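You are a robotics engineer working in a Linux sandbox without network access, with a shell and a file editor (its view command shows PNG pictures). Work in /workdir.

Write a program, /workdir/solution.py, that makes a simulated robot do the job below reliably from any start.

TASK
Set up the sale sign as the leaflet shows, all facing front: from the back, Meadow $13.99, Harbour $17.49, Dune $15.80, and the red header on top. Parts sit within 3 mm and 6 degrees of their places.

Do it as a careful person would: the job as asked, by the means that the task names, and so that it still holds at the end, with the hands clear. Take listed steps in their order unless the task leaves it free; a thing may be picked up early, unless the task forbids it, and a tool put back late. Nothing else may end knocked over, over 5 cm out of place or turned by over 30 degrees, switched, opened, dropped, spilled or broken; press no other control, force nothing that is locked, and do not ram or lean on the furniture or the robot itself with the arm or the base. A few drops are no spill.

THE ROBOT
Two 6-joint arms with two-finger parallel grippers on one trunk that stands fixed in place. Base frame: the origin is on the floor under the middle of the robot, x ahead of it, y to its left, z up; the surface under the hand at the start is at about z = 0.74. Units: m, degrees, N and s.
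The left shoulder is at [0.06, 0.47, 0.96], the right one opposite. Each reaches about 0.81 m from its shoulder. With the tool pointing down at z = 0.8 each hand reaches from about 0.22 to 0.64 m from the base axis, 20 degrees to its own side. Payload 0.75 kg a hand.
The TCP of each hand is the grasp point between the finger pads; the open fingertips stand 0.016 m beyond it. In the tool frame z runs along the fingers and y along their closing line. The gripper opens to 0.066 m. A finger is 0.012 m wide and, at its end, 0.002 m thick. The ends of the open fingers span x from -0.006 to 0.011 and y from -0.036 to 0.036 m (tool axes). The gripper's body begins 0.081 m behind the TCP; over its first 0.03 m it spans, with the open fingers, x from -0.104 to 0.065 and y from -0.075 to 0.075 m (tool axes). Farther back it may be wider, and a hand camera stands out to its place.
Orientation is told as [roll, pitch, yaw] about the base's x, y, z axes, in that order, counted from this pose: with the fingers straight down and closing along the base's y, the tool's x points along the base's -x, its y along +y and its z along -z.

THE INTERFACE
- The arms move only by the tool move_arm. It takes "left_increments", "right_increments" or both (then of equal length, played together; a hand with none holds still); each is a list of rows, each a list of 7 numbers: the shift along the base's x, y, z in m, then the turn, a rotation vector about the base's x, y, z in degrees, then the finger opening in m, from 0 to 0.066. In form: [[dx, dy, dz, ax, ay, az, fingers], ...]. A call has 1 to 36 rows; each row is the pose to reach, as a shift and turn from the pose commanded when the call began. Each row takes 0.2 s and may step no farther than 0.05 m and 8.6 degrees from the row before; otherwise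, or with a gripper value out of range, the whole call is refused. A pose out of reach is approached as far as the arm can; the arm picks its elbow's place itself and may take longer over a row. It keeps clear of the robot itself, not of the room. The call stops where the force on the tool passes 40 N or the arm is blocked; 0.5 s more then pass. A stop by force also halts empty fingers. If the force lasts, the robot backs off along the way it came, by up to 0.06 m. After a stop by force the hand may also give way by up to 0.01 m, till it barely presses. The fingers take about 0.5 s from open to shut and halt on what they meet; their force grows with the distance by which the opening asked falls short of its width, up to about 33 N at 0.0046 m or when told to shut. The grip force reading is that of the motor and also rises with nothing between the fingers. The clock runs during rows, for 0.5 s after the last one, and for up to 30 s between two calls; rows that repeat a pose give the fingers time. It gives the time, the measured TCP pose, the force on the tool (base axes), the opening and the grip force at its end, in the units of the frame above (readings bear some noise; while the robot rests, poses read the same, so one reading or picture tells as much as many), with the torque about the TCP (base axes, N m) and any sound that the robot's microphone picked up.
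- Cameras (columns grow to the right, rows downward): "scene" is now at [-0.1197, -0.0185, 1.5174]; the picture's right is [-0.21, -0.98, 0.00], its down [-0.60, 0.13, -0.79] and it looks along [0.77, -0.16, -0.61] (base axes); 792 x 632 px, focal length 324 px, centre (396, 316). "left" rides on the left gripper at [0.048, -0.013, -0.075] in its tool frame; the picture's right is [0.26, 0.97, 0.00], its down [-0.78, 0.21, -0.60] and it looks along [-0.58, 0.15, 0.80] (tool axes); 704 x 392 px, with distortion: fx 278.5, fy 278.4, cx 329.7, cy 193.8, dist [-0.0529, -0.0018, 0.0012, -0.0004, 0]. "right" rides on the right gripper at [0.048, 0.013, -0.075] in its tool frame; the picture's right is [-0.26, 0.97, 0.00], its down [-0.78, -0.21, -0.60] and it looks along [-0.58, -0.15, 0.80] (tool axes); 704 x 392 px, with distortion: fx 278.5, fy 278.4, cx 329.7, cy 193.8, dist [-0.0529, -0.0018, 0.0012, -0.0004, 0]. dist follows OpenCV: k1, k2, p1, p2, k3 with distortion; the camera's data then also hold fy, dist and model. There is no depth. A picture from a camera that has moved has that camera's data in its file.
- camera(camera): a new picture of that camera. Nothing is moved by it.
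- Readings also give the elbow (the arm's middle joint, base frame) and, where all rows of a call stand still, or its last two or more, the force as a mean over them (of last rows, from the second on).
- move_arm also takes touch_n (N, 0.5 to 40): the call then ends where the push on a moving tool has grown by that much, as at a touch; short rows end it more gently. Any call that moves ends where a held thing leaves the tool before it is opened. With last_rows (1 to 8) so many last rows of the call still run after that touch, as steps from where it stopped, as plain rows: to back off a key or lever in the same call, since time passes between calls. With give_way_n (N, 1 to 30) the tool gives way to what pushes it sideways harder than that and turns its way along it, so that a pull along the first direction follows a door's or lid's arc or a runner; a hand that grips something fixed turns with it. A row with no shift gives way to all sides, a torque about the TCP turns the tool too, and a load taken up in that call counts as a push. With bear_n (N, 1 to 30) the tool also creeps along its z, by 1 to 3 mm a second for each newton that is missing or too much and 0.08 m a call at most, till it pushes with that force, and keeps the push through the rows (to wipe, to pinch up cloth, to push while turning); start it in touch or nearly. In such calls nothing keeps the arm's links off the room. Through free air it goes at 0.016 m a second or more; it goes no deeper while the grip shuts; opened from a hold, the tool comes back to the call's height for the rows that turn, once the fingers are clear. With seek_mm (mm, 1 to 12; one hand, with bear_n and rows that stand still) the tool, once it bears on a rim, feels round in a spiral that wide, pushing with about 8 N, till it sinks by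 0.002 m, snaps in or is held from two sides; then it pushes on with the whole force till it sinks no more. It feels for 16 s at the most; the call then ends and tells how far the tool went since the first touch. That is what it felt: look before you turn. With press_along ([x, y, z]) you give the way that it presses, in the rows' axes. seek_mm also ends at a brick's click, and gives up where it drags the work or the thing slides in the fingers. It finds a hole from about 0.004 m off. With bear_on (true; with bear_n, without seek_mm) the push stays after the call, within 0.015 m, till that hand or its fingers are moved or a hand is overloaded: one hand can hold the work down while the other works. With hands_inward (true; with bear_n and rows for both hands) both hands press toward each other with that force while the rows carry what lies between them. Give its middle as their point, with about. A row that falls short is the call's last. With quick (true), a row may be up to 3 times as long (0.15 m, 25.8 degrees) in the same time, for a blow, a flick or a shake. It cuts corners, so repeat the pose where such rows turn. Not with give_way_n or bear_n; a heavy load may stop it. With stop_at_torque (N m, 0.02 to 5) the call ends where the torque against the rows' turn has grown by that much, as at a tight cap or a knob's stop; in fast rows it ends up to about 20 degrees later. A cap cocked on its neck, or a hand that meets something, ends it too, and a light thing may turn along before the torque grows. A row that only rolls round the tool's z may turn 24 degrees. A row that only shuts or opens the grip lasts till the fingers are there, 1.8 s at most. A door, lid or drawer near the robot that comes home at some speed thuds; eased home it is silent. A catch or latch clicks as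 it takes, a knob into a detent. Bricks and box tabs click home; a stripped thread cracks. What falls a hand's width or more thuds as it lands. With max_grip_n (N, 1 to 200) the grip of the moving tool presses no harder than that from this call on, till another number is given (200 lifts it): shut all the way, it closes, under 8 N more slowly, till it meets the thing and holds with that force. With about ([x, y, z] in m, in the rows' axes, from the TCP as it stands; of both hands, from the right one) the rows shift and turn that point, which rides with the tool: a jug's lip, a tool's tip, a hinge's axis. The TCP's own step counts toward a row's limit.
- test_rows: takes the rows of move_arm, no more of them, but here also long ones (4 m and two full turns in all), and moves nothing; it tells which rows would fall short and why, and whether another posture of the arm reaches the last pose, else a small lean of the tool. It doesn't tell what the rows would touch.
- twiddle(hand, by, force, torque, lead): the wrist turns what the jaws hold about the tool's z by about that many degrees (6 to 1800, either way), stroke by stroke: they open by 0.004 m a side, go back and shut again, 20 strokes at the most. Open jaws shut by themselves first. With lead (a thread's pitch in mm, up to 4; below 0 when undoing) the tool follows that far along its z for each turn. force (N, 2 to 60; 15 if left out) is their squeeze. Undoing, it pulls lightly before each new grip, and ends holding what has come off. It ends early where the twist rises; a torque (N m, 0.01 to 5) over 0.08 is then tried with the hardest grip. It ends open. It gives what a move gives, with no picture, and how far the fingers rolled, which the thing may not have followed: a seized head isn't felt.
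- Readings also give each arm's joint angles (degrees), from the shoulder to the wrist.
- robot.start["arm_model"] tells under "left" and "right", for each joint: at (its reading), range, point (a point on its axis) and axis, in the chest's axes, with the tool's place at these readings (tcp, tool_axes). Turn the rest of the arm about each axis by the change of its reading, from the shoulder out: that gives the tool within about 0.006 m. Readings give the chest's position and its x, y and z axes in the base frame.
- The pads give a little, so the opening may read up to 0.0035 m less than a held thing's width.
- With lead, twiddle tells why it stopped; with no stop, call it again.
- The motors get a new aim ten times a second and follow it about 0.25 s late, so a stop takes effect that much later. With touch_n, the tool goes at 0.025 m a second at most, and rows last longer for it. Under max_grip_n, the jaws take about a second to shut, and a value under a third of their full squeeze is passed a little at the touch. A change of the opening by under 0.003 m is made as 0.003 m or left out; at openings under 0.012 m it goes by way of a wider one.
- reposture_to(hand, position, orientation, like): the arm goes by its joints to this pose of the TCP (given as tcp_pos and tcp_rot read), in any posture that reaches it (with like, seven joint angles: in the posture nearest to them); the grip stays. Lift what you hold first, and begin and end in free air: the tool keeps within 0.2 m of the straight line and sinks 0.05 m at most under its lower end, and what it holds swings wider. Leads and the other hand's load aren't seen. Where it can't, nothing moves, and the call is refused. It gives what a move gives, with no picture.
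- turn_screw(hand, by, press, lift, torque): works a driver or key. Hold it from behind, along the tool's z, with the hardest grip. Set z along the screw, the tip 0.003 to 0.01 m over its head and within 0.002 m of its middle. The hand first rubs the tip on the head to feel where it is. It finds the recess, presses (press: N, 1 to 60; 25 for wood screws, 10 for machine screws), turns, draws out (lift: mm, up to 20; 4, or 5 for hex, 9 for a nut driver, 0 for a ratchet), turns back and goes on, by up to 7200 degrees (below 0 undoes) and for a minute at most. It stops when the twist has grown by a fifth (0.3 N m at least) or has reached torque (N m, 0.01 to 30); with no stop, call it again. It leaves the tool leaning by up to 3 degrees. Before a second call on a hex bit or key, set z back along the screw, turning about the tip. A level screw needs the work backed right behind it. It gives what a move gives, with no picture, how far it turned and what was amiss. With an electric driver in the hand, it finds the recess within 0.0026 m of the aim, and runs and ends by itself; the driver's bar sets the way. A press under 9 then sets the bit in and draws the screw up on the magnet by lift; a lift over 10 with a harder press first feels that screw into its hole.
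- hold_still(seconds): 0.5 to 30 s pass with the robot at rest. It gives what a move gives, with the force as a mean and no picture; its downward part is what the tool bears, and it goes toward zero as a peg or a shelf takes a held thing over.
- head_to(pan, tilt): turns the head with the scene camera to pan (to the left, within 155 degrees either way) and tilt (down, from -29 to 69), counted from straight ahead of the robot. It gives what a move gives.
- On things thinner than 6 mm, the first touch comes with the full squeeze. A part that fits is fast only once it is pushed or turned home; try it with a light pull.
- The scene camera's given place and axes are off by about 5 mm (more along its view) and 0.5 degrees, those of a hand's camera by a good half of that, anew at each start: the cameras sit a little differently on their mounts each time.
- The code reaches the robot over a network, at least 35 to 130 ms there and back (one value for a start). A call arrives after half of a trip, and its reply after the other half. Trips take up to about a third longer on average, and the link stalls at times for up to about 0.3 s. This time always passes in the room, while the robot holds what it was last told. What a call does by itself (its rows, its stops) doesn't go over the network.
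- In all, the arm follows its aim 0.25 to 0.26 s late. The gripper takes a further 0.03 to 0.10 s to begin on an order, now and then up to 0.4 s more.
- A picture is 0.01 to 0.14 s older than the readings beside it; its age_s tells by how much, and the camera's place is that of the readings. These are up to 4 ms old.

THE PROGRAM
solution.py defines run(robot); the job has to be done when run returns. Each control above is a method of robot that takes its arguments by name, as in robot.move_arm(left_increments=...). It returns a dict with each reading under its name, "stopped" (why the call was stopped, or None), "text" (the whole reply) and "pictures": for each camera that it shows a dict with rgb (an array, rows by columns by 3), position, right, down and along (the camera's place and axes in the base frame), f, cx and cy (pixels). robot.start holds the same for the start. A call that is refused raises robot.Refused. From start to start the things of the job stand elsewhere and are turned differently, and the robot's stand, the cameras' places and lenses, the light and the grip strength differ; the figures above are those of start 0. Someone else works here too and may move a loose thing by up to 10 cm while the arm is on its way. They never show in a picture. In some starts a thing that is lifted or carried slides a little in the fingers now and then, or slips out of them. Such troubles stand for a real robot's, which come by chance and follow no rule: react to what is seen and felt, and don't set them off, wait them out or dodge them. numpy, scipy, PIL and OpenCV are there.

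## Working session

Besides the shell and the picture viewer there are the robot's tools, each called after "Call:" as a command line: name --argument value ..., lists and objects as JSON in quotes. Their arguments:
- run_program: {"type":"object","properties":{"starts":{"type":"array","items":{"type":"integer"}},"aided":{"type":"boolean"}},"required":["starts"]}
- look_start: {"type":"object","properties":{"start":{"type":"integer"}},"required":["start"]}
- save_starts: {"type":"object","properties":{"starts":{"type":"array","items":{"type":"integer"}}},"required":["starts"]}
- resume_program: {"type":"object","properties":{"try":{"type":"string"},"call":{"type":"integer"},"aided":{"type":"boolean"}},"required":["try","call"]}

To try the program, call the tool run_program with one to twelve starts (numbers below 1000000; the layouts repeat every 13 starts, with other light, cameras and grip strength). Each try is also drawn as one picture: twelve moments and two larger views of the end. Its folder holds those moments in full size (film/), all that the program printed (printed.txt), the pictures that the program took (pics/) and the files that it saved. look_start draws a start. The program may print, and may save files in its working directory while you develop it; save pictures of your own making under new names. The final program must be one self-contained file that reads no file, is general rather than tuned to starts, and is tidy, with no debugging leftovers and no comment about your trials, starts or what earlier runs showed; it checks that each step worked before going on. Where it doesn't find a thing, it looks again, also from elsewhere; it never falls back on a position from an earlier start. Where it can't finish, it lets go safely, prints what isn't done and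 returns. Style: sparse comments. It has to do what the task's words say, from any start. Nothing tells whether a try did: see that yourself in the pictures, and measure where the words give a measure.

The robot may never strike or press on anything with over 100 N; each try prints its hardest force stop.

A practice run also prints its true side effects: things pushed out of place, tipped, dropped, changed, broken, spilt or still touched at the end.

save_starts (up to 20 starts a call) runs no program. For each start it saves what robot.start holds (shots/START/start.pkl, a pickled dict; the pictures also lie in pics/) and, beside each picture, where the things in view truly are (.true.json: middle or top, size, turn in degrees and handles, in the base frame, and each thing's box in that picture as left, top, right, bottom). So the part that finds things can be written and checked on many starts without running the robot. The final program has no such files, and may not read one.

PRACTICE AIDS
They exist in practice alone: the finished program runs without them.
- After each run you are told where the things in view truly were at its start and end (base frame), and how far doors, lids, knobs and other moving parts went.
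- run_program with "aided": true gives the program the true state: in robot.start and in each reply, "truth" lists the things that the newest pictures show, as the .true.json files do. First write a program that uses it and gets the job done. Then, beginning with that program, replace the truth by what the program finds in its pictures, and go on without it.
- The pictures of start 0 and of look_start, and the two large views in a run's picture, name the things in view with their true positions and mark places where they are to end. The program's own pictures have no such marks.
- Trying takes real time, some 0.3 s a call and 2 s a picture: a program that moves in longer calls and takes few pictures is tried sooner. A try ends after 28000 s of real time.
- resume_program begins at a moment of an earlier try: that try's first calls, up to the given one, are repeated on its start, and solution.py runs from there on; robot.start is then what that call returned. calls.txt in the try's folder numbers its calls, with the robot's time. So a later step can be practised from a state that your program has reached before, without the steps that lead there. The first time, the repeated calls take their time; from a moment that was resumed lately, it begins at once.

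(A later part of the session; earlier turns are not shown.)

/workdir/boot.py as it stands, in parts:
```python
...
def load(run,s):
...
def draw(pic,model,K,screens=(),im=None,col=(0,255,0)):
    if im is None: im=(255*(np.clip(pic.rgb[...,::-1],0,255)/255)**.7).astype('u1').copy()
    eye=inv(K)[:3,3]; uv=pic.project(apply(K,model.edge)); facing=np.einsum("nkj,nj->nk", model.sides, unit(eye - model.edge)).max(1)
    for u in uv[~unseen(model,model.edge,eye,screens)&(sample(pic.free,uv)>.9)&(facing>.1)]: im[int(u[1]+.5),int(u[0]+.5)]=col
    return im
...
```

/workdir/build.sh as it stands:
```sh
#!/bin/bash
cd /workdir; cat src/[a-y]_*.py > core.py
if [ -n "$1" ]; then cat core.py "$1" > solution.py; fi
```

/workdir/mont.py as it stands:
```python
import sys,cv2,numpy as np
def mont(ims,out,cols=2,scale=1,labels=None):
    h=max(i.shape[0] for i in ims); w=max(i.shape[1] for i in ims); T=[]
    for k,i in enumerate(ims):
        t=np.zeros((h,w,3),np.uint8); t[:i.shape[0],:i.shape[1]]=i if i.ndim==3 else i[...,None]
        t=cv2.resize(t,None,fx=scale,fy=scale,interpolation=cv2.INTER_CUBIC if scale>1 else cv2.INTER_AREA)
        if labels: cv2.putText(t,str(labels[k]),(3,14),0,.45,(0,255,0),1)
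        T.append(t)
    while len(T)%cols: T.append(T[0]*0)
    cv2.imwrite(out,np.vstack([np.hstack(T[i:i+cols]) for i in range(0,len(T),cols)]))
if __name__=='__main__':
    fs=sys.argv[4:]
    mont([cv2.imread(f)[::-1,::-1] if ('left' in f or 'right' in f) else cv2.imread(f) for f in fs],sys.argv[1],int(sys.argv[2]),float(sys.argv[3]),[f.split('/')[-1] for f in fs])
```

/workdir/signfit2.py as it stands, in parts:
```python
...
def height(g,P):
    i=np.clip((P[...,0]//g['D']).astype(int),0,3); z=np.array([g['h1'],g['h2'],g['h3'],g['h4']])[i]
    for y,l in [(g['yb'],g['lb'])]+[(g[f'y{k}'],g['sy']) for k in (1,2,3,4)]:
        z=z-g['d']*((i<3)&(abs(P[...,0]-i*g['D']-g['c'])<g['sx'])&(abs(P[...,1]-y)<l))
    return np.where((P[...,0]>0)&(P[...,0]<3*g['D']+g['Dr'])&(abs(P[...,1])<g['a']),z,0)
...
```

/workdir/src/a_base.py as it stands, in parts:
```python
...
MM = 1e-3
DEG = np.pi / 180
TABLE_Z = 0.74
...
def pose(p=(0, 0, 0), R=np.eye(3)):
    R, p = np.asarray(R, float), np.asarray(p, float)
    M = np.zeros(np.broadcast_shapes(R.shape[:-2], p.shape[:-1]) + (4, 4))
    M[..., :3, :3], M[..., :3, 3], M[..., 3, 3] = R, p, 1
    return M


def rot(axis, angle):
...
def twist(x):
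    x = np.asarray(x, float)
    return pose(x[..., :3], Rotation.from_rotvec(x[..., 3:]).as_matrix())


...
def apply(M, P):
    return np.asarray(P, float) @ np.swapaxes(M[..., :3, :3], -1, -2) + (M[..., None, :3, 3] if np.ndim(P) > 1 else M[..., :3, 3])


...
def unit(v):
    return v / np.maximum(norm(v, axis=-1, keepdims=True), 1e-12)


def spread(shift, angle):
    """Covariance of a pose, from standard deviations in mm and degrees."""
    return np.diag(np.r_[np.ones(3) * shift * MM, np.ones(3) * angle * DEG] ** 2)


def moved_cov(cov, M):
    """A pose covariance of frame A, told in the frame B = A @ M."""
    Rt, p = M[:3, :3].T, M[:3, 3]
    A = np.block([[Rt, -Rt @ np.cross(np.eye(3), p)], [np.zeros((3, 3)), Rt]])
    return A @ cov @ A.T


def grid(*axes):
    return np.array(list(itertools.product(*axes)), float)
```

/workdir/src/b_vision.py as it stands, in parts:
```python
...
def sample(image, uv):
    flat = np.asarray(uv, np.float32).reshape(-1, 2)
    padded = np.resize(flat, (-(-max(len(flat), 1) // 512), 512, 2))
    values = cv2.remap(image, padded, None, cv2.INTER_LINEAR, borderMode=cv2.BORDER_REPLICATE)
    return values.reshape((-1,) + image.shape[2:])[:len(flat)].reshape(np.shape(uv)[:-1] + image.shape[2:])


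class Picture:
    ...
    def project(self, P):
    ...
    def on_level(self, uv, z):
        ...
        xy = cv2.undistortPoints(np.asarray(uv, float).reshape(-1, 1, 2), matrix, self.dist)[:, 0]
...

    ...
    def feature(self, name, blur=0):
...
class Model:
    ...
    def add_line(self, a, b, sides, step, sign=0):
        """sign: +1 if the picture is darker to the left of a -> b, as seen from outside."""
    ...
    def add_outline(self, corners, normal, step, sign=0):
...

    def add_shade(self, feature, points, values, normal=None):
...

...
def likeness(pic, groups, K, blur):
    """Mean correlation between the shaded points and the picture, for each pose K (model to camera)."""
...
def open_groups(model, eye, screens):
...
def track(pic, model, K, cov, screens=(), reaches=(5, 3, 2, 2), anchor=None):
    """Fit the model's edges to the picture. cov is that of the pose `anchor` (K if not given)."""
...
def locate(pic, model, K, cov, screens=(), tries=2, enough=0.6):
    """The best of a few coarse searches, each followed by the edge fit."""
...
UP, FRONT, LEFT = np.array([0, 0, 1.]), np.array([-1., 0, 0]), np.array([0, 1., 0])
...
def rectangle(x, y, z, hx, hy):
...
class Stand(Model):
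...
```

```bash
cd /workdir; cat > src/e_parts.py <<'EOF'
DIGITS = [name for name in PRINTS if name.isdigit()]
BLOCKS = ["meadow", "harbour", "dune"]
PART_HEIGHT = 28 * MM
UNDERLINE = rectangle(-9.8 * MM, 0, 0, 0.75 * MM, 7.95 * MM)


def bitmap(name):
    return np.array([[int(c) / 9 for c in row] for row in PRINTS[name].split()], np.float32)


def top_print(digit, P):
    """The darkness of a cube's top at these points."""
    uv = np.stack([7 - P[..., 1] / MM, 10 - P[..., 0] / MM], -1)
    line = np.clip((UNDERLINE[2, :2] - UNDERLINE.mean(0)[:2] - np.abs(P[..., :2] - UNDERLINE.mean(0)[:2])) / MM + 0.5, 0, 1)
    return sample(np.pad(bitmap(digit), 1), uv) + 0.8 * line.prod(-1)


class Part(Model):
    """A printed box, with the origin in its middle, x to its back and z to its top."""
    coarsest = 4

    def __init__(self, name):
        super().__init__()
        self.name = name
        self.half = np.array([13, 13, 14] if name in DIGITS else [13, 28, 14] if name in BLOCKS else [3, 100, 35]) * MM
        axes, r = np.eye(3), self.half - 0.3 * MM
        for k, a, b in itertools.product(range(3), (1, -1), (1, -1)):
            u, v = a * axes[k - 1], b * axes[k - 2]
            self.add_line((u + v - axes[k]) * r, (u + v + axes[k]) * r, (u, v), max(2 * MM, r[k] / 20))
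        self.rim = len(self.edge)
        if name in DIGITS:
            self.print_digit()
        elif name in BLOCKS:
            top, front = bitmap(name + " top").ravel(), bitmap(name + " front").ravel()
            across = np.arange(25, -26, -2)
            self.add_shade("light", grid(np.arange(11, -12, -2), across, [14]) * MM, -top, UP)
            self.add_shade("light", grid(np.arange(11, -2, -2), across, [-13])[:, ::-1] * MM, -front, FRONT)
        else:
            self.coarsest = 16

    def print_digit(self):
        def on_front(P):
            return np.c_[np.full(len(P), -self.half[0]), 0.94 * P[:, 1], 0.94 * P[:, 0] + 3.4 * MM]

        fine = cv2.resize(np.pad(bitmap(self.name), 2), None, fx=10, fy=10, interpolation=cv2.INTER_CUBIC)
        for contour in cv2.findContours((fine > 0.48).astype(np.uint8), cv2.RETR_LIST, cv2.CHAIN_APPROX_NONE)[0]:
            column, row = (contour[::13, 0].T - 4.5) / 10
            P = np.c_[11 - row, 8 - column, np.full(len(row), 14)] * MM
            self.add_outline(P, UP, 1.3 * MM, 1)
            self.add_outline(on_front(P)[::2], FRONT, 2.4 * MM, 1)
        self.add_outline(UNDERLINE + self.half[2] * UP, UP, 2.6 * MM, 1)
        P = grid(np.arange(-11.3, 12, 1.5), np.arange(-10.5, 11, 1.5), [14]) * MM
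        self.add_shade("light", P, -top_print(self.name, P), UP)
        P = P[P[:, 0] > -8.5 * MM]
        self.add_shade("light", on_front(P), -top_print(self.name, P), FRONT)

    def shades_from(self, eye):
        groups = super().shades_from(eye)
        if self.name not in DIGITS:
            P = self.edge[:self.rim]
            facing = np.einsum("nkj,nj->nk", self.sides[:self.rim], eye - P) > 0
            outline = facing.sum(1) == 1
            P = P[outline]
            out = unit(np.cross(self.along[:self.rim][outline], eye - P))
            out *= np.sign((out * P).sum(1))[:, None]
            offsets = np.array([-4, -1.5, 1.5, 4]) * MM * (2 if self.name == "header" else 1)
            groups.insert(0, (self.name, np.concatenate([P + d * out for d in offsets]), np.repeat(1. * (offsets < 0), len(P))))
        return groups

    def corners(self):
        return grid(*np.c_[-self.half, self.half])


MODELS = {name: Part(name) for name in DIGITS + BLOCKS + ["header"]}
STAND = Stand()
DISC = np.array([p for p in grid(range(-12, 13), range(-12, 13)) if norm(p) < 12.4])
DIGIT_TURNS = np.arange(36) * 10 * DEG


def standardised(rows):
    return unit(rows - rows.mean(-1, keepdims=True))


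DIGIT_VIEWS = standardised(np.array([[top_print(digit, DISC @ rot(2, a)[:2, :2] * MM) for a in DIGIT_TURNS] for digit in DIGITS]))


def level_view(pic, height, step=MM, radius=0.33):
    """The picture as seen from above on the surface height(P): points, pixels, and where it is seen well."""
    ticks = np.arange(-radius, radius, step)
    eye = pic.cam[:3, 3]
    P = np.dstack([*np.meshgrid(eye[0] + ticks, eye[1] + ticks, indexing="ij"), np.zeros((len(ticks),) * 2)])
    P[..., 2] = height(P)
    local = apply(inv(pic.cam), P)
    uv = pic.project(local)
    distance = norm(local, axis=2)
    good = (sample(pic.free, uv) > 0.99) & (local[..., 2] > 0.45 * distance) & (distance < radius) & (eye[2] - P[..., 2] > 0.33 * distance)
    return P, uv, good


def digit_guesses(pic, ground):
    """Rough poses of the upright cubes in a picture, each with its likeliest digits."""
    P, uv, good = level_view(pic, lambda P: ground(P) + PART_HEIGHT)
    grey = sample(pic.grey, uv)
    white = cv2.morphologyEx(grey, cv2.MORPH_CLOSE, np.ones((7, 7)))
    dark = (1 - grey / (white + 1)) * good
    ink = cv2.GaussianBlur(dark * (white > 0.45 * np.percentile(pic.grey, 90)), (0, 0), 4.5)
    peaks = (ink == cv2.dilate(ink, np.ones((13, 13)))) & (ink > 0.08) & (cv2.blur(1. * good, (25, 25)) > 0.85)
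    peaks[:20] = peaks[-20:] = peaks[:, :20] = peaks[:, -20:] = False
    shifts, guesses = grid(range(-5, 6), range(-5, 6)).astype(int), []
    for peak in np.argwhere(peaks):
        at = (peak + shifts[:, None] + DISC).astype(int)
        scores = DIGIT_VIEWS @ standardised(dark[at[..., 0], at[..., 1]]).T
        best = np.unravel_index(scores.argmax(), scores.shape)
        if scores[best] > 0.6:
            order = np.argsort(-scores.max((1, 2)))[:3]
            guess = []
            for i in order[scores.max((1, 2))[order] > scores[best] - 0.1]:
                a, s = np.unravel_index(scores[i].argmax(), scores[i].shape)
                guess.append((DIGITS[i], pose(P[tuple(peak + shifts[s])] - PART_HEIGHT / 2 * UP, rot(2, DIGIT_TURNS[a]))))
            guesses.append(guess)
    return guesses


def colour_guesses(pic, name, ground):
    """Rough places of the patches that have a part's colour and about its size."""
    half = MODELS[name].half
    count, _, stats, centres = cv2.connectedComponentsWithStats((pic.feature(name, 1) * pic.free > 0.4).astype(np.uint8))
    places = []
    for area, centre in sorted(zip(stats[1:, 4], map(tuple, centres[1:])), reverse=True)[:4]:
        p = pic.on_level([centre], TABLE_Z + half[2])[0]
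        p = pic.on_level([centre], ground(p) + half[2] + (HOLDER_FLOOR if name == "header" else 0))[0]
        size = area * (norm(p - pic.cam[:3, 3]) / pic.f[0]) ** 2 / (4 * half[1] * half[2])
        if 0.15 < size < 3:
            places.append(p)
    return places


HOLDER_FLOOR = 6 * MM


class Sighting:
    """A model fitted to a picture: its pose in the base frame, and how well it explains the picture."""

    def __init__(self, pic, model, fit, screens=()):
        self.model, self.fit, self.pose = model, fit, pic.cam @ fit.K
        groups = open_groups(model, inv(fit.K)[:3, 3], screens)
        self.likeness = likeness(pic, groups, fit.K, 0) if groups else 0
        self.score = self.likeness + 0.5 * fit.support
EOF
./build.sh; cat > t_det.py <<'EOF'
from boot import *
import sys
ground=lambda P: TABLE_Z+0*P[...,0]
E={(0,'left'):[-2.5,2,1,.3,1.5,.6],(0,'right'):[-1,1,1,.5,1.5,-3.7],(1,'left'):[-.7,0,1,0,1.5,-5.4],(1,'right'):[-4,10,0,2,-1.5,-4.5]}
obs=[]
for s in (0,1):
    for n,pic in enumerate(load('009',s)):
        nominal=pic.cam; pic.cam=pic.tool@twist(np.array(E[s,pic.h])*np.r_[[MM]*3,[DEG]*3])@pic.mount; t=time.time(); txt=[]; o=[]
        for guess in digit_guesses(pic,ground):
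            ss=sorted((Sighting(pic,MODELS[k],track(pic,MODELS[k],inv(pic.cam)@M,spread(5,3),reaches=(3,2,2,2))) for k,M in guess),key=lambda s:-s.score); b=ss[0]
            d,k,M=min((norm(M[:2,3]-b.pose[:2,3]),k,M) for k,M in pic.things) if pic.things else (1,'?',None)
            ok=d<.025 and k==b.model.name
            txt.append('%s%s %.2f/%.2f/%.2f'%(b.model.name,'' if ok else '!'+(k if d<.025 else ''),b.likeness,b.fit.support,norm(b.fit.K[:3,3]))+('(%s %.2f)'%(ss[1].model.name,b.score-ss[1].score) if len(ss)>1 else ''))
            if ok and b.fit.support>.6: o.append((k,M,b.fit))
        for name in BLOCKS+['header']:
            for p in colour_guesses(pic,name,ground):
                if norm(p-pic.cam[:3,3])>.45: continue
                b=max((Sighting(pic,MODELS[name],locate(pic,MODELS[name],inv(pic.cam)@pose(p,rot(2,a*DEG)),spread(np.array([8,8,3])*(2.5 if name=='header' else 1),np.array([2,2,18])),tries=1)) for a in(-30,30)),key=lambda s:s.score)
                d,k,M=min((norm(M[:2,3]-b.pose[:2,3]),k,M) for k,M in pic.things); ok=d<.025 and k==name
                txt.append('%s%s %.2f/%.2f/%.2f'%(name,'' if ok else '!',b.likeness,b.fit.support,norm(b.fit.K[:3,3])))
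                if ok and b.fit.support>.6 and name!='header': o.append((k,M,b.fit))
        S=pose((.472,-.104,.743)); K=inv(pic.cam)@S
        if (sample(pic.free,pic.project(apply(K,STAND.edge)))>.9).sum()>250 and s==0:
            f=locate(pic,STAND,K,moved_cov(spread(8,2),inv(pic.tool)@S)); txt.append('S %.2f %d'%(f.support,f.count))
            if f.support>.8 and f.count>200: o.append(('S',S,f))
        print(s,n,pic.h[0],pic.tag[:8],'%.1fs'%(time.time()-t),' '.join(txt)); obs.append((s,pic.h,pic.tool,pic.mount,o))
pickle.dump(obs,open('obs.pkl','wb'))
EOF
python3 t_det.py | cut -c1-260
```

```text
0 0 l park 0.1s 
0 1 r park 0.6s harbour 0.83/0.96/0.44 dune 0.87/1.00/0.36
0 2 l high 0.6s 4! 0.34/0.40/0.33(7 0.08) 1 0.73/0.80/0.27 2! 0.33/0.44/0.33(7 0.04) 4! 0.46/0.42/0.32(5 0.20)
0 3 l high 0.2s 2! 0.94/0.92/0.29 9 0.86/0.89/0.33(0 0.11) 7! 0.31/0.34/0.30(4 0.10) 9 0.84/0.92/0.25 3 0.82/0.89/0.29(8 0.09)
0 4 l high 0.7s 2! 0.93/0.99/0.23 9 0.81/0.84/0.24(0 0.07) 4!9 0.58/0.36/0.24(7 0.04) 0! 0.05/0.36/0.30(8 0.03) 2! 0.82/0.91/0.26 9 0.93/0.95/0.30 7 0.76/0.91/0.26 1 0.84/0.93/0.26 1!3 0.28/0.47/0.32(3 0.02) 3 0.82/0.80/0.33 7! 0.38/0.40/0.29(1 0.09) 4!8 0.43/
0 5 l high 0.5s 9 0.85/0.92/0.26(0 0.06) 1 0.87/0.91/0.29 7! 0.27/0.36/0.29(4 0.04) 4!9 0.41/0.50/0.29(9 0.18) 9 0.81/0.81/0.30(0 0.04) 1!7 0.43/0.38/0.33(7 0.02) 7!1 0.39/0.43/0.33(1 0.07) S 0.87 1336
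0 6 l high 0.3s 9 0.95/0.94/0.25(0 0.13) 9 0.76/0.90/0.30 S 0.93 1525
0 7 l high 0.5s 2! 0.87/0.85/0.27 9 0.95/0.75/0.24 5! 0.01/0.31/0.26(0 0.01) 2!7 0.38/0.47/0.27(1 0.03) 2! 0.85/0.81/0.33 7 0.85/0.89/0.28 1 0.80/0.86/0.30 dune 0.35/0.45/0.41 S 0.92 1350
0 8 l high 0.6s 7!3 0.40/0.35/0.33(4 0.14) 7!4 0.41/0.40/0.27(1 0.18) 4 0.89/0.85/0.28 8 0.88/0.83/0.27 9!5 0.56/0.58/0.30(5 0.24) 5 0.85/0.91/0.32(0 0.15) 4! 0.58/0.37/0.31(1 0.05) meadow! 0.25/0.68/0.43 S 0.94 743
0 9 l number n 0.5s 9 0.89/0.93/0.14 9 0.91/0.84/0.19(0 0.10) 1! 0.54/0.27/0.27(7 0.34) 7! 0.37/0.46/0.22 7 0.88/0.80/0.24 1! 0.52/0.45/0.30(9 0.01) 1!8 0.44/0.31/0.32(4 0.07) 8 0.83/0.85/0.32(0 0.09) S 0.83 865
0 10 l number n 1.0s 4!9 0.55/0.37/0.12(8 0.39) 1! 0.31/0.37/0.12(4 0.05) 9 0.96/0.91/0.14(0 0.14) 7! 0.64/0.44/0.17(0 0.34) 2! 0.92/0.95/0.19 7! 0.56/0.42/0.22(1 0.14) 4!1 0.36/0.41/0.23(1 0.08) 1 0.86/0.75/0.25(7 0.78) S 0.72 1502
0 11 l number o 0.7s 1 0.87/0.93/0.14 7! 0.25/0.26/0.16(1 0.05) 2! 0.93/0.85/0.18 3! 0.48/0.25/0.20(7 0.29) 9 0.81/0.89/0.23 7! 0.50/0.55/0.25(1 0.26) 7! 0.39/0.40/0.25(1 0.05) 3 0.85/0.86/0.28(8 0.11)
0 12 l number o 0.6s 1! 0.28/0.36/0.13(4 0.05) 7!1 0.56/0.37/0.13(1 0.27) 1 0.96/0.88/0.14 1! 0.16/0.28/0.19(7 0.01) 0!9 0.75/0.45/0.23(9 0.11) 7! 0.68/0.51/0.21(1 0.15) 1! 0.60/0.22/0.22(7 0.03) 4! 0.40/0.43/0.23(7 0.08) 4! 0.50/0.33/0.25(1 0.03) 9 0.76/0.82/
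0 13 l number n 0.6s 2! 0.89/0.89/0.15 9 0.89/0.93/0.14 7! 0.22/0.32/0.16(1 0.05) 2!7 0.56/0.38/0.16 2! 0.92/0.82/0.20 7 0.91/0.89/0.17 5! 0.49/0.30/0.25(7 0.28) 2!8 0.59/0.41/0.23(9 0.01) 8 0.90/0.83/0.24 1! 0.49/0.45/0.28(4 0.09) 4! 0.51/0.42/0.28(1 0.03) du
0 14 l number n 0.4s 4!9 0.57/0.38/0.13 2! 0.96/0.86/0.13 9 0.96/0.95/0.14 7! 0.41/0.26/0.15(1 0.22) 1! 0.21/0.28/0.15(7 0.04) 7 0.39/0.37/0.17(4 0.08) 7! 0.42/0.34/0.16(4 0.06) 1 0.91/0.82/0.18 S 0.74 1117
0 15 l number s 0.8s 4! 0.54/0.26/0.14(1 0.03) 2! 0.92/0.90/0.19 9 0.85/0.90/0.27 7 0.94/0.85/0.14 4! 0.39/0.33/0.20(7 0.03) 4 0.88/0.84/0.22 8 0.91/0.86/0.20 0! 0.64/0.50/0.24(9 0.40) 7! 0.51/0.36/0.24(1 0.31) 7! 0.55/0.26/0.24(1 0.28) 1! 0.58/0.44/0.23(4 0.0
0 16 l number s 0.6s 1! 0.34/0.24/0.14(4 0.01) 7! 0.55/0.28/0.13(2 0.02) 7 0.43/0.31/0.13(2 0.01) 2! 0.94/0.83/0.17 1 0.95/0.78/0.15 7 0.94/0.86/0.14 8 0.88/0.84/0.21(0 0.10) 1! 0.57/0.43/0.24(4 0.10) 1! 0.57/0.47/0.23(4 0.05) 4! 0.47/0.44/0.25(1 0.23) 1! 0.39
0 17 l number n 0.5s 4! 0.55/0.35/0.19(7 0.20) 9 0.89/0.93/0.15 3 0.92/0.87/0.18 1! 0.57/0.36/0.21(7 0.44) 4 0.90/0.89/0.25 1! 0.29/0.37/0.27(7 0.07) 1!5 0.61/0.42/0.29(4 0.01) 5 0.76/0.86/0.29 dune! 0.22/0.67/0.42
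0 18 l number n 0.3s 1! 0.62/0.28/0.15(7 0.47) 7! 0.28/0.26/0.20(4 0.01) 9 0.96/0.92/0.14(0 0.14) 4!3 0.36/0.30/0.18(3 0.01) 3 0.88/0.90/0.19(8 0.12)
0 19 l number o 0.9s 1! 0.59/0.22/0.14(4 0.08) 7! 0.54/0.28/0.17(1 0.37) 7! 0.55/0.26/0.15(1 0.07) 2! 0.96/0.89/0.15 9 0.94/0.75/0.20 1 0.90/0.89/0.14 3 0.90/0.80/0.23(8 0.13) 7!4 0.37/0.43/0.18(4 0.06) 8 0.43/0.36/0.20(3 0.06) 4 0.92/0.90/0.19 8 0.92/0.88/0.2
0 20 l number o 0.5s 1! 0.58/0.31/0.14(4 0.01) 4!1 0.57/0.33/0.13(1 0.31) 1 0.22/0.35/0.13(7 0.06) 2! 0.96/0.88/0.13 1 0.95/0.84/0.14 1! 0.19/0.23/0.17(4 0.07) 7! 0.17/0.30/0.18(4 0.01) 0! 0.59/0.34/0.20(9 0.07) 8 0.86/0.77/0.23(0 0.09) 0!4 0.52/0.47/0.22(1 0.
0 21 l number t 0.2s 3 0.83/0.92/0.14 7! 0.47/0.27/0.18(1 0.23) 4 0.93/0.89/0.20
0 22 l number t 0.1s 4! 0.58/0.36/0.22(1 0.08) 3 0.95/0.80/0.14
0 23 l number f 0.2s 1! 0.61/0.30/0.14(4 0.05) 4!8 0.51/0.36/0.16(8 0.27) 7! 0.25/0.27/0.15(1 0.01) 4 0.96/0.91/0.13 4! 0.64/0.39/0.15(1 0.03) 4!5 0.52/0.38/0.16(2 0.06) 5 0.92/0.91/0.18 1! 0.62/0.36/0.19(4 0.04) 7!5 0.58/0.44/0.18(1 0.09)
0 24 l number f 0.4s 4 0.37/0.37/0.13 7! 0.22/0.25/0.15(1 0.02) 4 0.96/0.85/0.14 4 0.61/0.39/0.15(1 0.11) 4! 0.56/0.34/0.19(7 0.06) 4! 0.56/0.37/0.21(7 0.03) 5 0.90/0.92/0.19(8 0.16) dune! 0.26/0.62/0.30
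0 25 l number e 0.8s 4!8 0.52/0.36/0.12(9 0.00) 4 0.58/0.29/0.13(7 0.16) 4 0.96/0.76/0.13 8 0.96/0.93/0.13 4!5 0.63/0.37/0.16(9 0.10) 1! 0.67/0.33/0.16(7 0.17) 1! 0.61/0.35/0.19(4 0.03) 5 0.92/0.88/0.17 1! 0.25/0.37/0.25(7 0.02) harbour! 0.30/0.56/0.34 dune! 0
0 26 l number e 1.1s 8 0.61/0.39/0.13(4 0.10) 1! 0.62/0.31/0.12(4 0.08) 4 0.96/0.76/0.13 8 0.96/0.90/0.14 4!5 0.65/0.34/0.16(9 0.05) 1! 0.65/0.33/0.18(7 0.07) 1! 0.61/0.41/0.19(7 0.09) 5 0.92/0.92/0.18 4! 0.27/0.43/0.26(7 0.02) 7! 0.41/0.37/0.26(4 0.05) harbou
0 27 l number f 0.3s 1! 0.30/0.41/0.12(7 0.04) 9!5 0.63/0.33/0.12(4 0.04) 5 0.95/0.82/0.13 1! 0.62/0.28/0.15(7 0.05) 1! 0.54/0.27/0.14(4 0.01) 1! 0.63/0.34/0.17(4 0.05) 1! 0.64/0.32/0.18(4 0.06)
0 28 l stand 0.6s 1!9 0.37/0.29/0.22(7 0.16) 9 0.79/0.90/0.22(0 0.09) 2! 0.48/0.94/0.25 5! -0.01/0.36/0.24(0 0.05) 7 0.42/0.47/0.25 7 0.88/0.89/0.26 1 0.86/0.85/0.29 meadow 0.75/0.95/0.45 S 0.92 1393
0 29 l stand 0.6s 7! 0.38/0.33/0.18(1 0.00) 5! 0.04/0.34/0.20(8 0.01) 7 0.91/0.86/0.21 8 0.91/0.90/0.28(9 0.16) 1! 0.45/0.43/0.32(7 0.31) 1! 0.47/0.35/0.32(7 0.29) 7! 0.46/0.36/0.33(2 0.02) meadow 0.72/0.95/0.43 S 0.90 1315
0 30 l stand 1.0s 0! 0.06/0.32/0.21(9 0.03) 8 0.93/0.89/0.23 9!5 0.62/0.48/0.27(4 0.07) 1! 0.57/0.38/0.28(4 0.03) 1! 0.64/0.35/0.27(7 0.09) 1! 0.53/0.31/0.28(7 0.01) 1! 0.60/0.35/0.28(7 0.08) meadow! 0.53/0.67/0.40 harbour! 0.30/0.40/0.38 dune! 0.39/0.41/0.37 
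0 31 r high 1.0s 4!1 0.50/0.48/0.30(7 0.08) 1 0.85/0.92/0.31 meadow 0.86/0.94/0.40 harbour 0.88/0.98/0.36 dune 0.93/0.97/0.27 header 0.89/0.64/0.43
0 32 r high 1.2s 1! 0.55/0.27/0.24(7 0.09) 1 0.96/0.96/0.24 0 0.88/0.92/0.25(9 0.12) 0!harbour 0.26/0.42/0.26(8 0.03) 1!meadow 0.63/0.48/0.28(4 0.01) meadow 0.86/0.96/0.29 harbour 0.92/0.96/0.26 header 0.91/0.91/0.31 S 0.97 326
0 33 r high 1.5s 1 0.94/0.91/0.33 0 0.97/0.91/0.25(9 0.13) 3! 0.46/0.31/0.29(1 0.01) 8! 0.31/0.45/0.29(9 0.06) meadow 0.92/1.00/0.30 harbour 0.90/0.94/0.32 dune! 0.31/0.61/0.42 dune! 0.26/0.48/0.39 S 0.95 1030
0 34 r high 0.8s 5! 0.14/0.39/0.33(0 0.01) harbour 0.47/1.00/0.39 dune 0.95/0.90/0.29 S 0.99 1613
0 35 r high 1.1s 4! 0.53/0.29/0.32(1 0.02) 9 0.64/0.88/0.31 5! 0.01/0.38/0.29(0 0.02) meadow 0.86/0.99/0.46 harbour! 0.35/0.47/0.44 dune! 0.43/0.28/0.32 S 0.99 1097
0 36 r high 1.3s 7! 0.48/0.37/0.25(1 0.02) 0! 0.16/0.23/0.25(5 0.04) 0 0.83/0.94/0.31(9 0.13) meadow 0.90/0.95/0.38 harbour 0.89/0.97/0.41 header 0.80/0.78/0.43 S 0.99 1438
0 37 r high 1.2s 0! 0.54/0.47/0.32(8 0.35) 4!meadow 0.36/0.40/0.31(1 0.12) 1!meadow 0.56/0.55/0.29(4 0.06) meadow 0.90/0.98/0.31 meadow! 0.07/0.88/0.39 harbour 0.86/0.96/0.34 header 0.86/0.92/0.35 S 0.93 1098
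0 38 r dune sty 1.4s 0 0.56/0.38/0.19(9 0.29) 1 0.82/0.88/0.22 0 0.95/0.94/0.19 4!meadow 0.61/0.48/0.27(1 0.19) 7!meadow 0.61/0.56/0.27(1 0.39) meadow 0.90/1.00/0.27 dune 0.91/0.88/0.14 dune! 0.22/0.66/0.40 dune! 0.31/0.30/0.37 header 0.92/0.68/0.33 S 0.71 390
0 39 r dune sty 1.0s 0 0.38/0.37/0.20(8 0.01) 1 0.91/0.89/0.23 0 0.92/0.97/0.21 meadow 0.82/1.00/0.29 dune 0.93/0.93/0.13 header! 0.92/0.90/0.41 S 0.33 581
0 40 r around 0.6s 1!dune 0.55/0.30/0.15(7 0.12) 8!dune 0.41/0.31/0.14(0 0.02) 8!harbour 0.34/0.35/0.21(4 0.03) 1! 0.42/0.24/0.21(7 0.01) harbour 0.90/0.93/0.23 dune 0.90/0.90/0.15
0 41 r around 0.7s 0 0.95/0.91/0.19(9 0.14) meadow 0.55/0.98/0.25 dune 0.83/0.87/0.15 S 0.86 486
0 42 r number o 1.5s 1 0.90/0.86/0.14 1! 0.40/0.28/0.18(4 0.08) 8!harbour 0.35/0.37/0.19(9 0.00) 4!meadow 0.54/0.58/0.25(1 0.07) 1! -0.03/0.32/0.32(7 0.01) meadow 0.92/0.99/0.26 harbour 0.90/0.98/0.19 dune 0.89/0.81/0.20 dune! 0.33/0.39/0.35 header 0.89/0.91/0
0 43 r number o 1.1s 7! 0.12/0.23/0.12(1 0.03) 7! 0.43/0.22/0.17(1 0.13) 1 0.95/0.81/0.13 1! 0.50/0.25/0.19(7 0.05) harbour 0.88/0.95/0.20 header! 0.90/0.94/0.33
0 44 r number z 1.9s 0 0.94/0.95/0.14 1 0.56/0.35/0.23(9 0.02) 1!meadow 0.54/0.39/0.20(4 0.01) 1!meadow 0.54/0.53/0.20(7 0.05) 4! 0.40/0.37/0.27(7 0.05) 7! 0.34/0.41/0.27(1 0.17) 1! 0.22/0.36/0.31(7 0.06) meadow 0.91/1.00/0.20 harbour! 0.26/0.49/0.40 dune! 0.2
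0 45 r number z 1.4s 4!0 0.58/0.37/0.12(9 0.25) 0 0.97/0.89/0.13 9!harbour 0.50/0.42/0.21(0 0.16) 7!meadow 0.60/0.56/0.22(1 0.02) meadow 0.85/0.98/0.22 harbour 0.88/0.96/0.21 dune! 0.37/0.46/0.34 header 0.83/0.71/0.29 S 0.50 754
0 46 r harbour  1.6s 9!harbour 0.50/0.40/0.14(0 0.37) 7! 0.45/0.17/0.17(4 0.06) 7! 0.13/0.36/0.22(5 0.24) meadow 0.60/1.00/0.16 harbour 0.88/0.84/0.14 dune! 0.21/0.50/0.21 dune! 0.22/0.32/0.23 dune! 0.18/0.69/0.25 header 0.94/0.90/0.18
0 47 r harbour  1.0s 8!harbour 0.34/0.25/0.14(0 0.05) meadow 0.45/0.93/0.18 harbour 0.92/0.98/0.13 header 0.81/0.79/0.23
0 48 r meadow s 1.6s 0!harbour 0.55/0.40/0.15(8 0.04) 4!meadow 0.65/0.35/0.14(1 0.05) 1!meadow 0.60/0.27/0.14(4 0.01) 1!meadow 0.67/0.28/0.14(4 0.06) 7! 0.57/0.35/0.20(1 0.31) meadow 0.79/0.97/0.14 harbour 0.95/0.84/0.17 dune! 0.16/0.23/0.25 dune! 0.28/0.32/0.
0 49 r meadow s 1.2s 1! 0.50/0.16/0.12(7 0.16) 4!meadow 0.67/0.26/0.13(1 0.07) 7!meadow 0.49/0.25/0.14(1 0.25) 7! 0.52/0.38/0.22(1 0.30) meadow 0.93/0.95/0.13 harbour 0.61/0.98/0.13 header! 0.28/0.35/0.21 header 0.77/0.65/0.18
0 50 r stand 0.8s 9 0.96/0.93/0.22 0! 0.04/0.23/0.20(8 0.04) 0 0.72/0.85/0.32(9 0.07) 5! 0.05/0.30/0.24(0 0.03) harbour 0.85/0.94/0.44 dune! 0.26/0.61/0.39 S 0.98 1453
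0 51 r stand 0.7s 0 0.95/0.89/0.26(9 0.11) 1!7 0.45/0.31/0.24(7 0.08) 7 0.93/0.82/0.25 4! 0.31/0.39/0.30(1 0.03) meadow 0.89/0.96/0.33 harbour 0.86/0.96/0.38 S 0.97 1303
0 52 r stand 1.4s 7!meadow 0.23/0.32/0.29(1 0.04) 1! 0.61/0.55/0.27(7 0.07) 8 0.81/0.92/0.29(3 0.06) meadow 0.90/0.94/0.30 meadow! 0.17/0.92/0.44 harbour! 0.50/0.33/0.31 dune! 0.32/0.49/0.44 header 0.89/0.67/0.38 S 0.97 914
0 53 r stand 1.2s 1! 0.61/0.37/0.26(4 0.05) 7! 0.39/0.35/0.30(4 0.10) 1! 0.45/0.32/0.28(9 0.11) 7! 0.30/0.64/0.33(1 0.14) meadow 0.89/0.99/0.28 meadow! 0.15/0.91/0.37 header 0.87/0.86/0.36 S 0.99 673
0 54 r header 1.2s 9!harbour 0.27/0.32/0.21(8 0.06) 1!meadow 0.56/0.46/0.22(4 0.01) 7!meadow 0.56/0.36/0.23(4 0.21) 5! 0.09/0.21/0.30(2 0.07) meadow 0.94/0.93/0.23 harbour 0.93/0.98/0.21 header 0.90/0.56/0.27 S 0.98 324
0 55 r header 0.7s 7! 0.31/0.46/0.32(1 0.02) 5! 0.02/0.29/0.24(9 0.00) 5! 0.12/0.28/0.22(0 0.04) 0!header 0.36/0.38/0.21(8 0.04) 8! 0.02/0.23/0.22(0 0.01) 7! 0.21/0.23/0.26(1 0.01) 7! 0.12/0.28/0.27(1 0.08) 7! 0.34/0.31/0.32(0 0.10) dune! 0.32/0.26/0.34 header
0 56 r header 1.3s 4!meadow 0.66/0.41/0.22(1 0.13) 4!meadow 0.56/0.35/0.24(7 0.09) 1! 0.37/0.39/0.29(4 0.09) 1! 0.54/0.28/0.28(7 0.08) 4! 0.58/0.30/0.33(1 0.16) 4! 0.48/0.34/0.29(1 0.07) 1! 0.43/0.31/0.29(4 0.02) 7! 0.58/0.29/0.31(4 0.03) meadow 0.99/1.00/0.24
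1 0 l park 0.1s 
1 1 r park 0.7s 1! 0.81/0.89/0.33 harbour! 0.80/0.92/0.45 dune 0.35/0.52/0.36
1 2 l high 0.3s 1 0.87/0.94/0.28 2! 0.39/0.34/0.33(7 0.04)
1 3 l high 0.1s 3 0.87/0.95/0.28(8 0.10) 0!9 0.46/0.58/0.30(4 0.01) 9 0.88/0.95/0.32(0 0.07)
1 4 l high 0.3s 2! 0.93/0.98/0.23 0! 0.08/0.30/0.30(8 0.03) 2! 0.85/0.90/0.27 4 0.91/0.93/0.26 8 0.89/0.90/0.29 7! 0.41/0.32/0.30(1 0.03) 9!5 0.48/0.45/0.31(4 0.02) 1 0.86/0.91/0.32 5 0.85/0.94/0.33
1 5 l high 0.2s 9 0.45/0.56/0.28(8 0.02) 9 0.89/0.95/0.27 9 0.89/0.93/0.28(0 0.06) 1 0.92/0.98/0.32 7! 0.29/0.38/0.28(1 0.04) 2! 0.86/0.98/0.30 4! 0.35/0.45/0.33
1 6 l high 0.1s 5!9 0.48/0.32/0.32(4 0.03) 7 0.89/0.90/0.25 9 0.83/0.90/0.27
1 7 l high 0.4s 2! 0.89/0.80/0.28 5! 0.03/0.26/0.26(0 0.04) 7! 0.40/0.37/0.30(4 0.19) 4 0.89/0.87/0.32 9!8 0.47/0.55/0.31(8 0.19) 8 0.88/0.91/0.32(0 0.08) dune 0.39/0.73/0.41
1 8 l high 0.7s 4 0.48/0.97/0.25 3 0.93/0.95/0.31 8 0.93/0.92/0.25(9 0.19) 1 0.39/0.37/0.28(7 0.03) 9!5 0.57/0.49/0.29(5 0.25) 1 0.89/0.90/0.30 5 0.89/0.92/0.30(8 0.13) 1! 0.52/0.51/0.32(4 0.07) 4! 0.59/0.31/0.32(1 0.17) 7! 0.53/0.44/0.32(1 0.37) meadow! 0.30/
1 9 l number s 0.2s 1! 0.58/0.32/0.14(4 0.15) 7 0.95/0.85/0.14 9 0.92/0.94/0.26 5! 0.04/0.24/0.18(0 0.05) 4! 0.46/0.34/0.27(1 0.07) 8 0.84/0.87/0.30(0 0.23) 7! 0.54/0.44/0.31(0 0.02)
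1 10 l number s 0.1s 1! 0.26/0.33/0.12(7 0.10) 7 0.96/0.90/0.14 9 0.96/0.86/0.14(0 0.13)
1 11 l number n 0.2s 9 0.88/0.90/0.14(0 0.11) 1! 0.54/0.20/0.17(7 0.05) 1 0.95/0.92/0.19 2! 0.31/0.35/0.19(7 0.05) 2! 0.93/0.86/0.21 3 0.82/0.86/0.27 1! 0.49/0.34/0.30(5 0.16) 9 0.85/0.84/0.34(8 0.12)
1 12 l number n 0.2s 1! 0.27/0.23/0.12(4 0.03) 4! 0.57/0.22/0.15(3 0.02) 9 0.97/0.90/0.14 7! 0.35/0.35/0.20(1 0.09) 5! 0.55/0.37/0.21(4 0.11) 2! 0.87/0.89/0.23(7 0.38) 1! 0.46/0.25/0.24(7 0.11) 4 0.88/0.93/0.25 4! 0.41/0.30/0.26(1 0.02) 7! 0.61/0.42/0.27(1 0.2
1 13 l number n 0.2s 7! 0.49/0.19/0.18(1 0.22) 9 0.89/0.86/0.14 9 0.96/0.87/0.20 2! 0.94/0.81/0.20 0! 0.10/0.28/0.20(8 0.03) 1! 0.47/0.17/0.25(4 0.01) 2! 0.92/0.87/0.27 1! 0.41/0.33/0.28(4 0.03) 9! 0.62/0.39/0.24(8 0.26) 8 0.91/0.89/0.26(9 0.24) 1! 0.52/0.47/0
1 14 l number n 0.1s 7! 0.36/0.25/0.14(4 0.18) 4!9 0.57/0.37/0.13 9 0.97/0.95/0.14 4 0.91/0.88/0.24
1 15 l number o 0.2s 1 0.89/0.80/0.14 1! 0.21/0.27/0.18(7 0.02) 2! 0.36/0.39/0.19(7 0.06) 7!4 0.47/0.31/0.23(1 0.15) 2! 0.92/0.95/0.21 4 0.91/0.97/0.25 3! 0.38/0.27/0.21(2 0.02) 3 0.91/0.90/0.24(8 0.11) 7! 0.60/0.29/0.28(4 0.03) 4! 0.32/0.44/0.28(7 0.00) 4! 0.
1 16 l number o 0.2s 9 0.96/0.94/0.17 1 0.96/0.86/0.14 7! 0.62/0.38/0.20(1 0.05) 7! 0.39/0.30/0.21(4 0.03) 2! 0.87/0.90/0.23(7 0.61) 1!3 0.48/0.47/0.25(7 0.21) 3 0.82/0.78/0.27(8 0.10)
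1 17 l number f 0.6s 7! 0.53/0.28/0.14(4 0.02) 2! 0.96/0.92/0.15 4 0.93/0.82/0.14 1! 0.57/0.20/0.18(7 0.38) 7! 0.46/0.33/0.18(1 0.11) 4!5 0.57/0.30/0.20(9 0.07) 1 0.93/0.87/0.20 5 0.92/0.92/0.21 1! 0.51/0.34/0.24(7 0.03) 1! 0.65/0.37/0.23(4 0.07) 4! 0.35/0.40/
1 18 l number f 0.3s 2! 0.96/0.88/0.13 4 0.97/0.86/0.14 1! 0.55/0.29/0.15(7 0.36) 2! 0.29/0.14/0.15(1 0.09) 3 0.91/0.93/0.18 4! 0.37/0.43/0.18(7 0.02) 1 0.89/0.93/0.21 9 0.92/0.86/0.25(0 0.11) 5 0.85/0.88/0.24(9 0.15) 1!5 0.53/0.43/0.25(4 0.02) 1! 0.22/0.32/0.
1 19 l number t 0.5s 3 0.87/0.88/0.14 1! 0.26/0.23/0.17(7 0.06) 1 0.95/0.94/0.20 7! 0.55/0.34/0.26(1 0.21) 1! 0.63/0.30/0.23(4 0.04) 1! 0.57/0.29/0.23(2 0.09) harbour! 0.19/0.73/0.40 dune! 0.22/0.73/0.34
1 20 l number t 0.1s 3 0.96/0.88/0.14(8 0.10) 2! 0.37/0.46/0.24(7 0.02)
1 21 l number e 0.6s 4 0.96/0.72/0.14 4! 0.65/0.32/0.18(7 0.24) 8 0.96/0.90/0.12(3 0.15) 7! 0.41/0.19/0.15(3 0.19) 7! 0.30/0.20/0.16(1 0.06) 5 0.89/0.93/0.19(8 0.15) 7!5 0.57/0.41/0.20(1 0.25) 1! 0.60/0.27/0.18(4 0.09) harbour! 0.35/0.67/0.39 dune! 0.15/0.51/0
1 22 l number e 0.5s 8 0.96/0.95/0.14 4! 0.45/0.20/0.16(7 0.01) 1! 0.21/0.19/0.16(7 0.01) 1 0.94/0.87/0.20 1! 0.58/0.40/0.20(7 0.10) 4! 0.31/0.35/0.27(1 0.04) harbour! 0.36/0.63/0.37 dune! 0.18/0.84/0.35
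1 23 l number o 0.2s 7! 0.47/0.11/0.17(1 0.22) 1! 0.61/0.27/0.14(4 0.02) 1 0.96/0.83/0.13 9 0.92/0.92/0.20 4! 0.71/0.32/0.18(7 0.06) 1! 0.60/0.32/0.17(4 0.08)
1 24 l number o 0.6s 7! 0.47/0.15/0.15(1 0.15) 1! 0.61/0.21/0.14(7 0.11) 1 0.96/0.89/0.14 1! 0.63/0.29/0.19(4 0.07) 1! 0.67/0.28/0.18(7 0.09) 4! 0.37/0.44/0.26(1 0.02) harbour! 0.37/0.60/0.36 dune! 0.27/0.43/0.28
1 25 l number n 0.1s 9 0.95/0.81/0.14
1 26 l number n 0.1s 1! 0.57/0.26/0.17(7 0.31) 4!9 0.57/0.37/0.13(9 0.38) 1 0.94/0.89/0.21 9 0.97/0.93/0.14(0 0.15)
1 27 l number f 0.6s 7! 0.51/0.12/0.11(1 0.30) 4! 0.24/0.18/0.11(1 0.02) 9!5 0.65/0.34/0.12(5 0.29) 1 0.96/0.72/0.14 5 0.93/0.85/0.13 1! 0.60/0.27/0.15(7 0.05) 1!5 0.60/0.39/0.14(4 0.05) 7! 0.54/0.33/0.15(1 0.24) 1! 0.19/0.22/0.17(7 0.10) harbour! 0.26/0.65/0.
1 28 l stand 0.3s 1!7 0.54/0.44/0.20(7 0.06) 7 0.85/0.88/0.20 9 0.97/0.91/0.20(0 0.15) 2! 0.92/0.90/0.26 5! 0.05/0.27/0.23(0 0.06) 7! 0.41/0.24/0.29(4 0.06) 4 0.92/0.90/0.31 meadow 0.81/0.89/0.46
1 29 l stand 0.3s 5! 0.08/0.25/0.20(0 0.05) 3!8 0.55/0.47/0.25(9 0.01) 8 0.93/0.91/0.26 0! 0.63/0.42/0.30(4 0.00) 5 0.90/0.90/0.32(9 0.30) meadow 0.80/0.97/0.44
1 30 l stand 0.4s 8! 0.08/0.25/0.21(9 0.00) 4!8 0.51/0.35/0.21(5 0.09) 8 0.95/0.95/0.22 7! 0.26/0.19/0.25(1 0.01) 9!5 0.68/0.50/0.25(5 0.33) 5 0.94/0.93/0.27 7! 0.54/0.31/0.29(1 0.01) 1! 0.61/0.40/0.29(7 0.11) 7! 0.51/0.34/0.29(4 0.31) 7! 0.50/0.39/0.29(4 0.27
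1 31 r high 0.8s 1 0.88/0.87/0.24 meadow 0.82/0.98/0.38 harbour 0.85/1.00/0.37 dune 0.90/0.87/0.27 header! 0.93/0.72/0.47
1 32 r high 0.7s 0 0.92/0.89/0.28 4!meadow 0.54/0.40/0.27(7 0.04) 0!harbour 0.33/0.44/0.27(8 0.05) 4!meadow 0.64/0.40/0.28(1 0.00) meadow 0.86/1.00/0.28 harbour 0.92/0.98/0.27 header 0.92/0.93/0.32
1 33 r high 0.6s 0 0.81/0.86/0.25 4! 0.48/0.32/0.30(1 0.01) 1! 0.60/0.36/0.32(4 0.52) 4! 0.51/0.38/0.28(1 0.06) 1! 0.60/0.36/0.32(8 0.25) 4!meadow 0.27/0.46/0.31(1 0.06) 1! 0.68/0.43/0.29(7 0.02) 4! 0.66/0.44/0.29(1 0.12) meadow 0.90/0.99/0.31 harbour 0.88/0.9
1 34 r high 0.5s 4!dune 0.46/0.38/0.29(1 0.04) 9! -0.03/0.36/0.33(5 0.01) harbour 0.85/0.96/0.43 dune 0.93/0.83/0.30
1 35 r high 0.8s 1! 0.38/0.32/0.26(7 0.22) 7 0.89/0.94/0.25 9 0.76/0.89/0.27(0 0.08) 5! -0.05/0.41/0.29(0 0.04) meadow 0.86/0.96/0.47 dune 0.35/0.44/0.37 dune! 0.32/0.41/0.45
1 36 r high 1.0s 9 0.94/0.98/0.26 7! 0.41/0.24/0.26(1 0.02) 8! 0.08/0.26/0.25(5 0.02) 0 0.93/0.84/0.33(8 0.15) meadow 0.88/0.96/0.40 harbour 0.88/0.98/0.44 dune! 0.22/0.55/0.37
1 37 r high 1.2s 0 0.95/0.97/0.26(9 0.16) 4!meadow 0.39/0.31/0.32(1 0.09) 7!meadow 0.60/0.42/0.31(1 0.02) 1! 0.42/0.46/0.30 1! 0.60/0.31/0.30(7 0.05) meadow 0.86/0.96/0.32 meadow! 0.05/0.78/0.39 harbour 0.87/0.97/0.37 dune! 0.30/0.36/0.42 header 0.72/0.86/0.37
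1 38 r number o 1.0s 1 0.92/0.85/0.14 2! 0.61/0.51/0.27(8 0.07) 4!harbour 0.45/0.49/0.28(1 0.03) 1!harbour 0.57/0.43/0.28(8 0.18) 4!meadow 0.61/0.49/0.31(1 0.14) 7!meadow 0.59/0.62/0.31(1 0.32) meadow 0.86/1.00/0.32 harbour 0.86/1.00/0.30 dune 0.87/0.94/0.18 h
1 39 r number o 0.9s 1 0.39/0.49/0.15(4 0.03) 1 0.96/0.85/0.15 0! 0.36/0.53/0.31(9 0.00) meadow! 0.63/1.00/0.36 harbour! 0.73/0.95/0.35 dune 0.87/0.79/0.22
1 40 r dune sty 1.2s 9! 0.40/0.59/0.31(0 0.20) 1! 0.49/0.44/0.23(2 0.22) 1! 0.51/0.51/0.23(7 0.06) 2! 0.56/0.55/0.23(7 0.09) 4! 0.56/0.45/0.23(1 0.07) 1!harbour 0.56/0.43/0.24(0 0.25) 4!meadow 0.63/0.45/0.26(1 0.08) 7!meadow 0.60/0.57/0.26(4 0.39) meadow 0.90/
1 41 r dune sty 1.1s 4! 0.53/0.32/0.24(1 0.02) 0 0.40/0.46/0.24(8 0.04) 0 0.88/0.93/0.25 4! 0.60/0.57/0.29(1 0.07) 1!meadow 0.57/0.63/0.29(4 0.18) meadow 0.83/1.00/0.29 harbour 0.59/1.00/0.28 dune 0.89/0.95/0.15 header! 0.94/0.72/0.41
1 42 r around 0.6s 1! 0.54/0.34/0.21(2 0.03) 1! 0.54/0.34/0.21(3 0.02) harbour 0.90/0.96/0.25 dune 0.91/0.91/0.18
1 43 r around 0.5s 1!dune 0.50/0.28/0.17(3 0.04) 4!meadow 0.66/0.41/0.25(1 0.05) 7! 0.27/0.36/0.25(1 0.10) dune 0.94/0.90/0.17 dune! 0.28/0.36/0.35
1 44 r number z 1.2s 0 0.91/0.89/0.16 1!harbour 0.53/0.34/0.21(8 0.22) 4!meadow 0.31/0.33/0.20(1 0.07) 7! 0.52/0.35/0.25(4 0.28) 1! 0.35/0.31/0.31(7 0.05) meadow 0.91/0.90/0.19 harbour 0.89/0.97/0.22 harbour! 0.16/0.76/0.41 dune! 0.21/0.62/0.25 dune! 0.22/0.62
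1 45 r number z 1.1s 8! 0.18/0.26/0.24(0 0.04) 7!0 0.36/0.39/0.14(1 0.11) 4!0 0.50/0.40/0.13(8 0.01) 0 0.96/0.93/0.15 1!harbour 0.43/0.26/0.21(7 0.00) 1!meadow 0.33/0.32/0.20(7 0.04) 1!meadow 0.64/0.39/0.19(4 0.08) 1! 0.58/0.30/0.27(4 0.07) meadow 0.89/0.97/0.
1 46 r harbour  1.0s 7! 0.42/0.32/0.15(2 0.05) 4!harbour 0.55/0.37/0.16(0 0.02) 4!meadow 0.66/0.46/0.16(1 0.12) 1!meadow 0.54/0.26/0.17(4 0.07) meadow 0.89/0.95/0.17 harbour 0.85/0.91/0.16 header 0.90/0.94/0.20
1 47 r harbour  0.9s 0!harbour 0.34/0.24/0.15(8 0.02) 4!meadow 0.57/0.35/0.16(1 0.03) 7!meadow 0.55/0.36/0.18(4 0.01) 7! 0.32/0.47/0.30(1 0.12) meadow 0.90/0.98/0.18 harbour 0.92/0.96/0.15 header! 0.96/0.67/0.27
1 48 r meadow s 0.8s 8!harbour 0.53/0.35/0.17(0 0.02) 4!meadow 0.65/0.36/0.15(1 0.06) 1!meadow 0.60/0.40/0.16(4 0.02) 4!meadow 0.52/0.44/0.16(1 0.03) 7! 0.37/0.50/0.32(1 0.20) 9! -0.02/0.35/0.19(0 0.00) 0!header -0.01/0.47/0.22(8 0.03) meadow 0.77/0.98/0.16 ha
1 49 r meadow s 1.0s 8!harbour 0.23/0.32/0.16(9 0.00) 1!harbour 0.49/0.23/0.15(7 0.05) 4!meadow 0.64/0.22/0.15(1 0.04) 1!meadow 0.63/0.35/0.15(7 0.16) 4! 0.58/0.27/0.21(1 0.02) 7! 0.51/0.47/0.24(1 0.17) meadow 0.89/0.95/0.15 harbour 0.64/0.93/0.16 header 0.91/
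1 50 r stand 0.6s 5! 0.05/0.32/0.22(0 0.03) 2! 0.85/0.88/0.33 7! 0.41/0.27/0.28(4 0.13) 4 0.88/0.90/0.30 0! -0.02/0.36/0.26(5 0.01) meadow 0.85/0.92/0.43
1 51 r stand 0.6s 0 0.92/0.98/0.29(9 0.10) 4 0.87/0.89/0.31 5! -0.02/0.33/0.21(0 0.03) meadow 0.87/0.96/0.37 harbour 0.85/0.94/0.42
1 52 r stand 1.2s 0 0.94/0.92/0.26(9 0.11) 1!meadow 0.34/0.32/0.32(7 0.09) 1!meadow 0.54/0.63/0.32(7 0.07) 8 0.92/0.97/0.27(0 0.11) 1! 0.56/0.29/0.29(7 0.00) 4! 0.50/0.37/0.29(8 0.17) 5 0.88/0.85/0.33(8 0.14) 1! 0.40/0.35/0.31(9 0.04) 1! 0.29/0.40/0.32(7 0.05)
1 53 r stand 1.1s 1! 0.49/0.32/0.30 1! 0.54/0.28/0.28(7 0.08) 7!5 0.40/0.41/0.31(4 0.12) 7! 0.38/0.34/0.29(4 0.13) 1! 0.35/0.34/0.29(4 0.10) 7! 0.33/0.49/0.30(4 0.16) 4! 0.27/0.42/0.32(7 0.10) 7! 0.37/0.39/0.32(1 0.05) 1! 0.43/0.63/0.33(7 0.13) meadow! 0.44/0.
1 54 r header 0.6s 0!header 0.14/0.52/0.29(8 0.13) 7! 0.53/0.44/0.31(4 0.33) 5! 0.03/0.38/0.32(4 0.09) dune! 0.26/0.39/0.41 header 0.92/0.98/0.27
1 55 r header 1.0s 7! 0.55/0.31/0.25(1 0.03) 7! 0.36/0.33/0.26(1 0.15) 7! 0.50/0.33/0.25(1 0.28) 4! 0.32/0.26/0.27(1 0.13) 1! 0.38/0.22/0.32(4 0.08) meadow! 0.37/0.50/0.44 harbour! 0.25/0.64/0.39 dune! 0.23/0.48/0.36 header 0.87/0.92/0.21
1 56 r header 1.1s 0 0.95/0.92/0.28(9 0.13) 4! 0.54/0.23/0.25(7 0.01) 0! 0.11/0.42/0.25(8 0.08) 9! 0.02/0.35/0.25(0 0.11) 4! 0.53/0.33/0.31(1 0.04) 8! 0.04/0.26/0.27(9 0.03) meadow 0.99/0.98/0.23 dune! 0.30/0.24/0.27 dune! 0.34/0.41/0.28 header 0.91/0.95/0.21
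```

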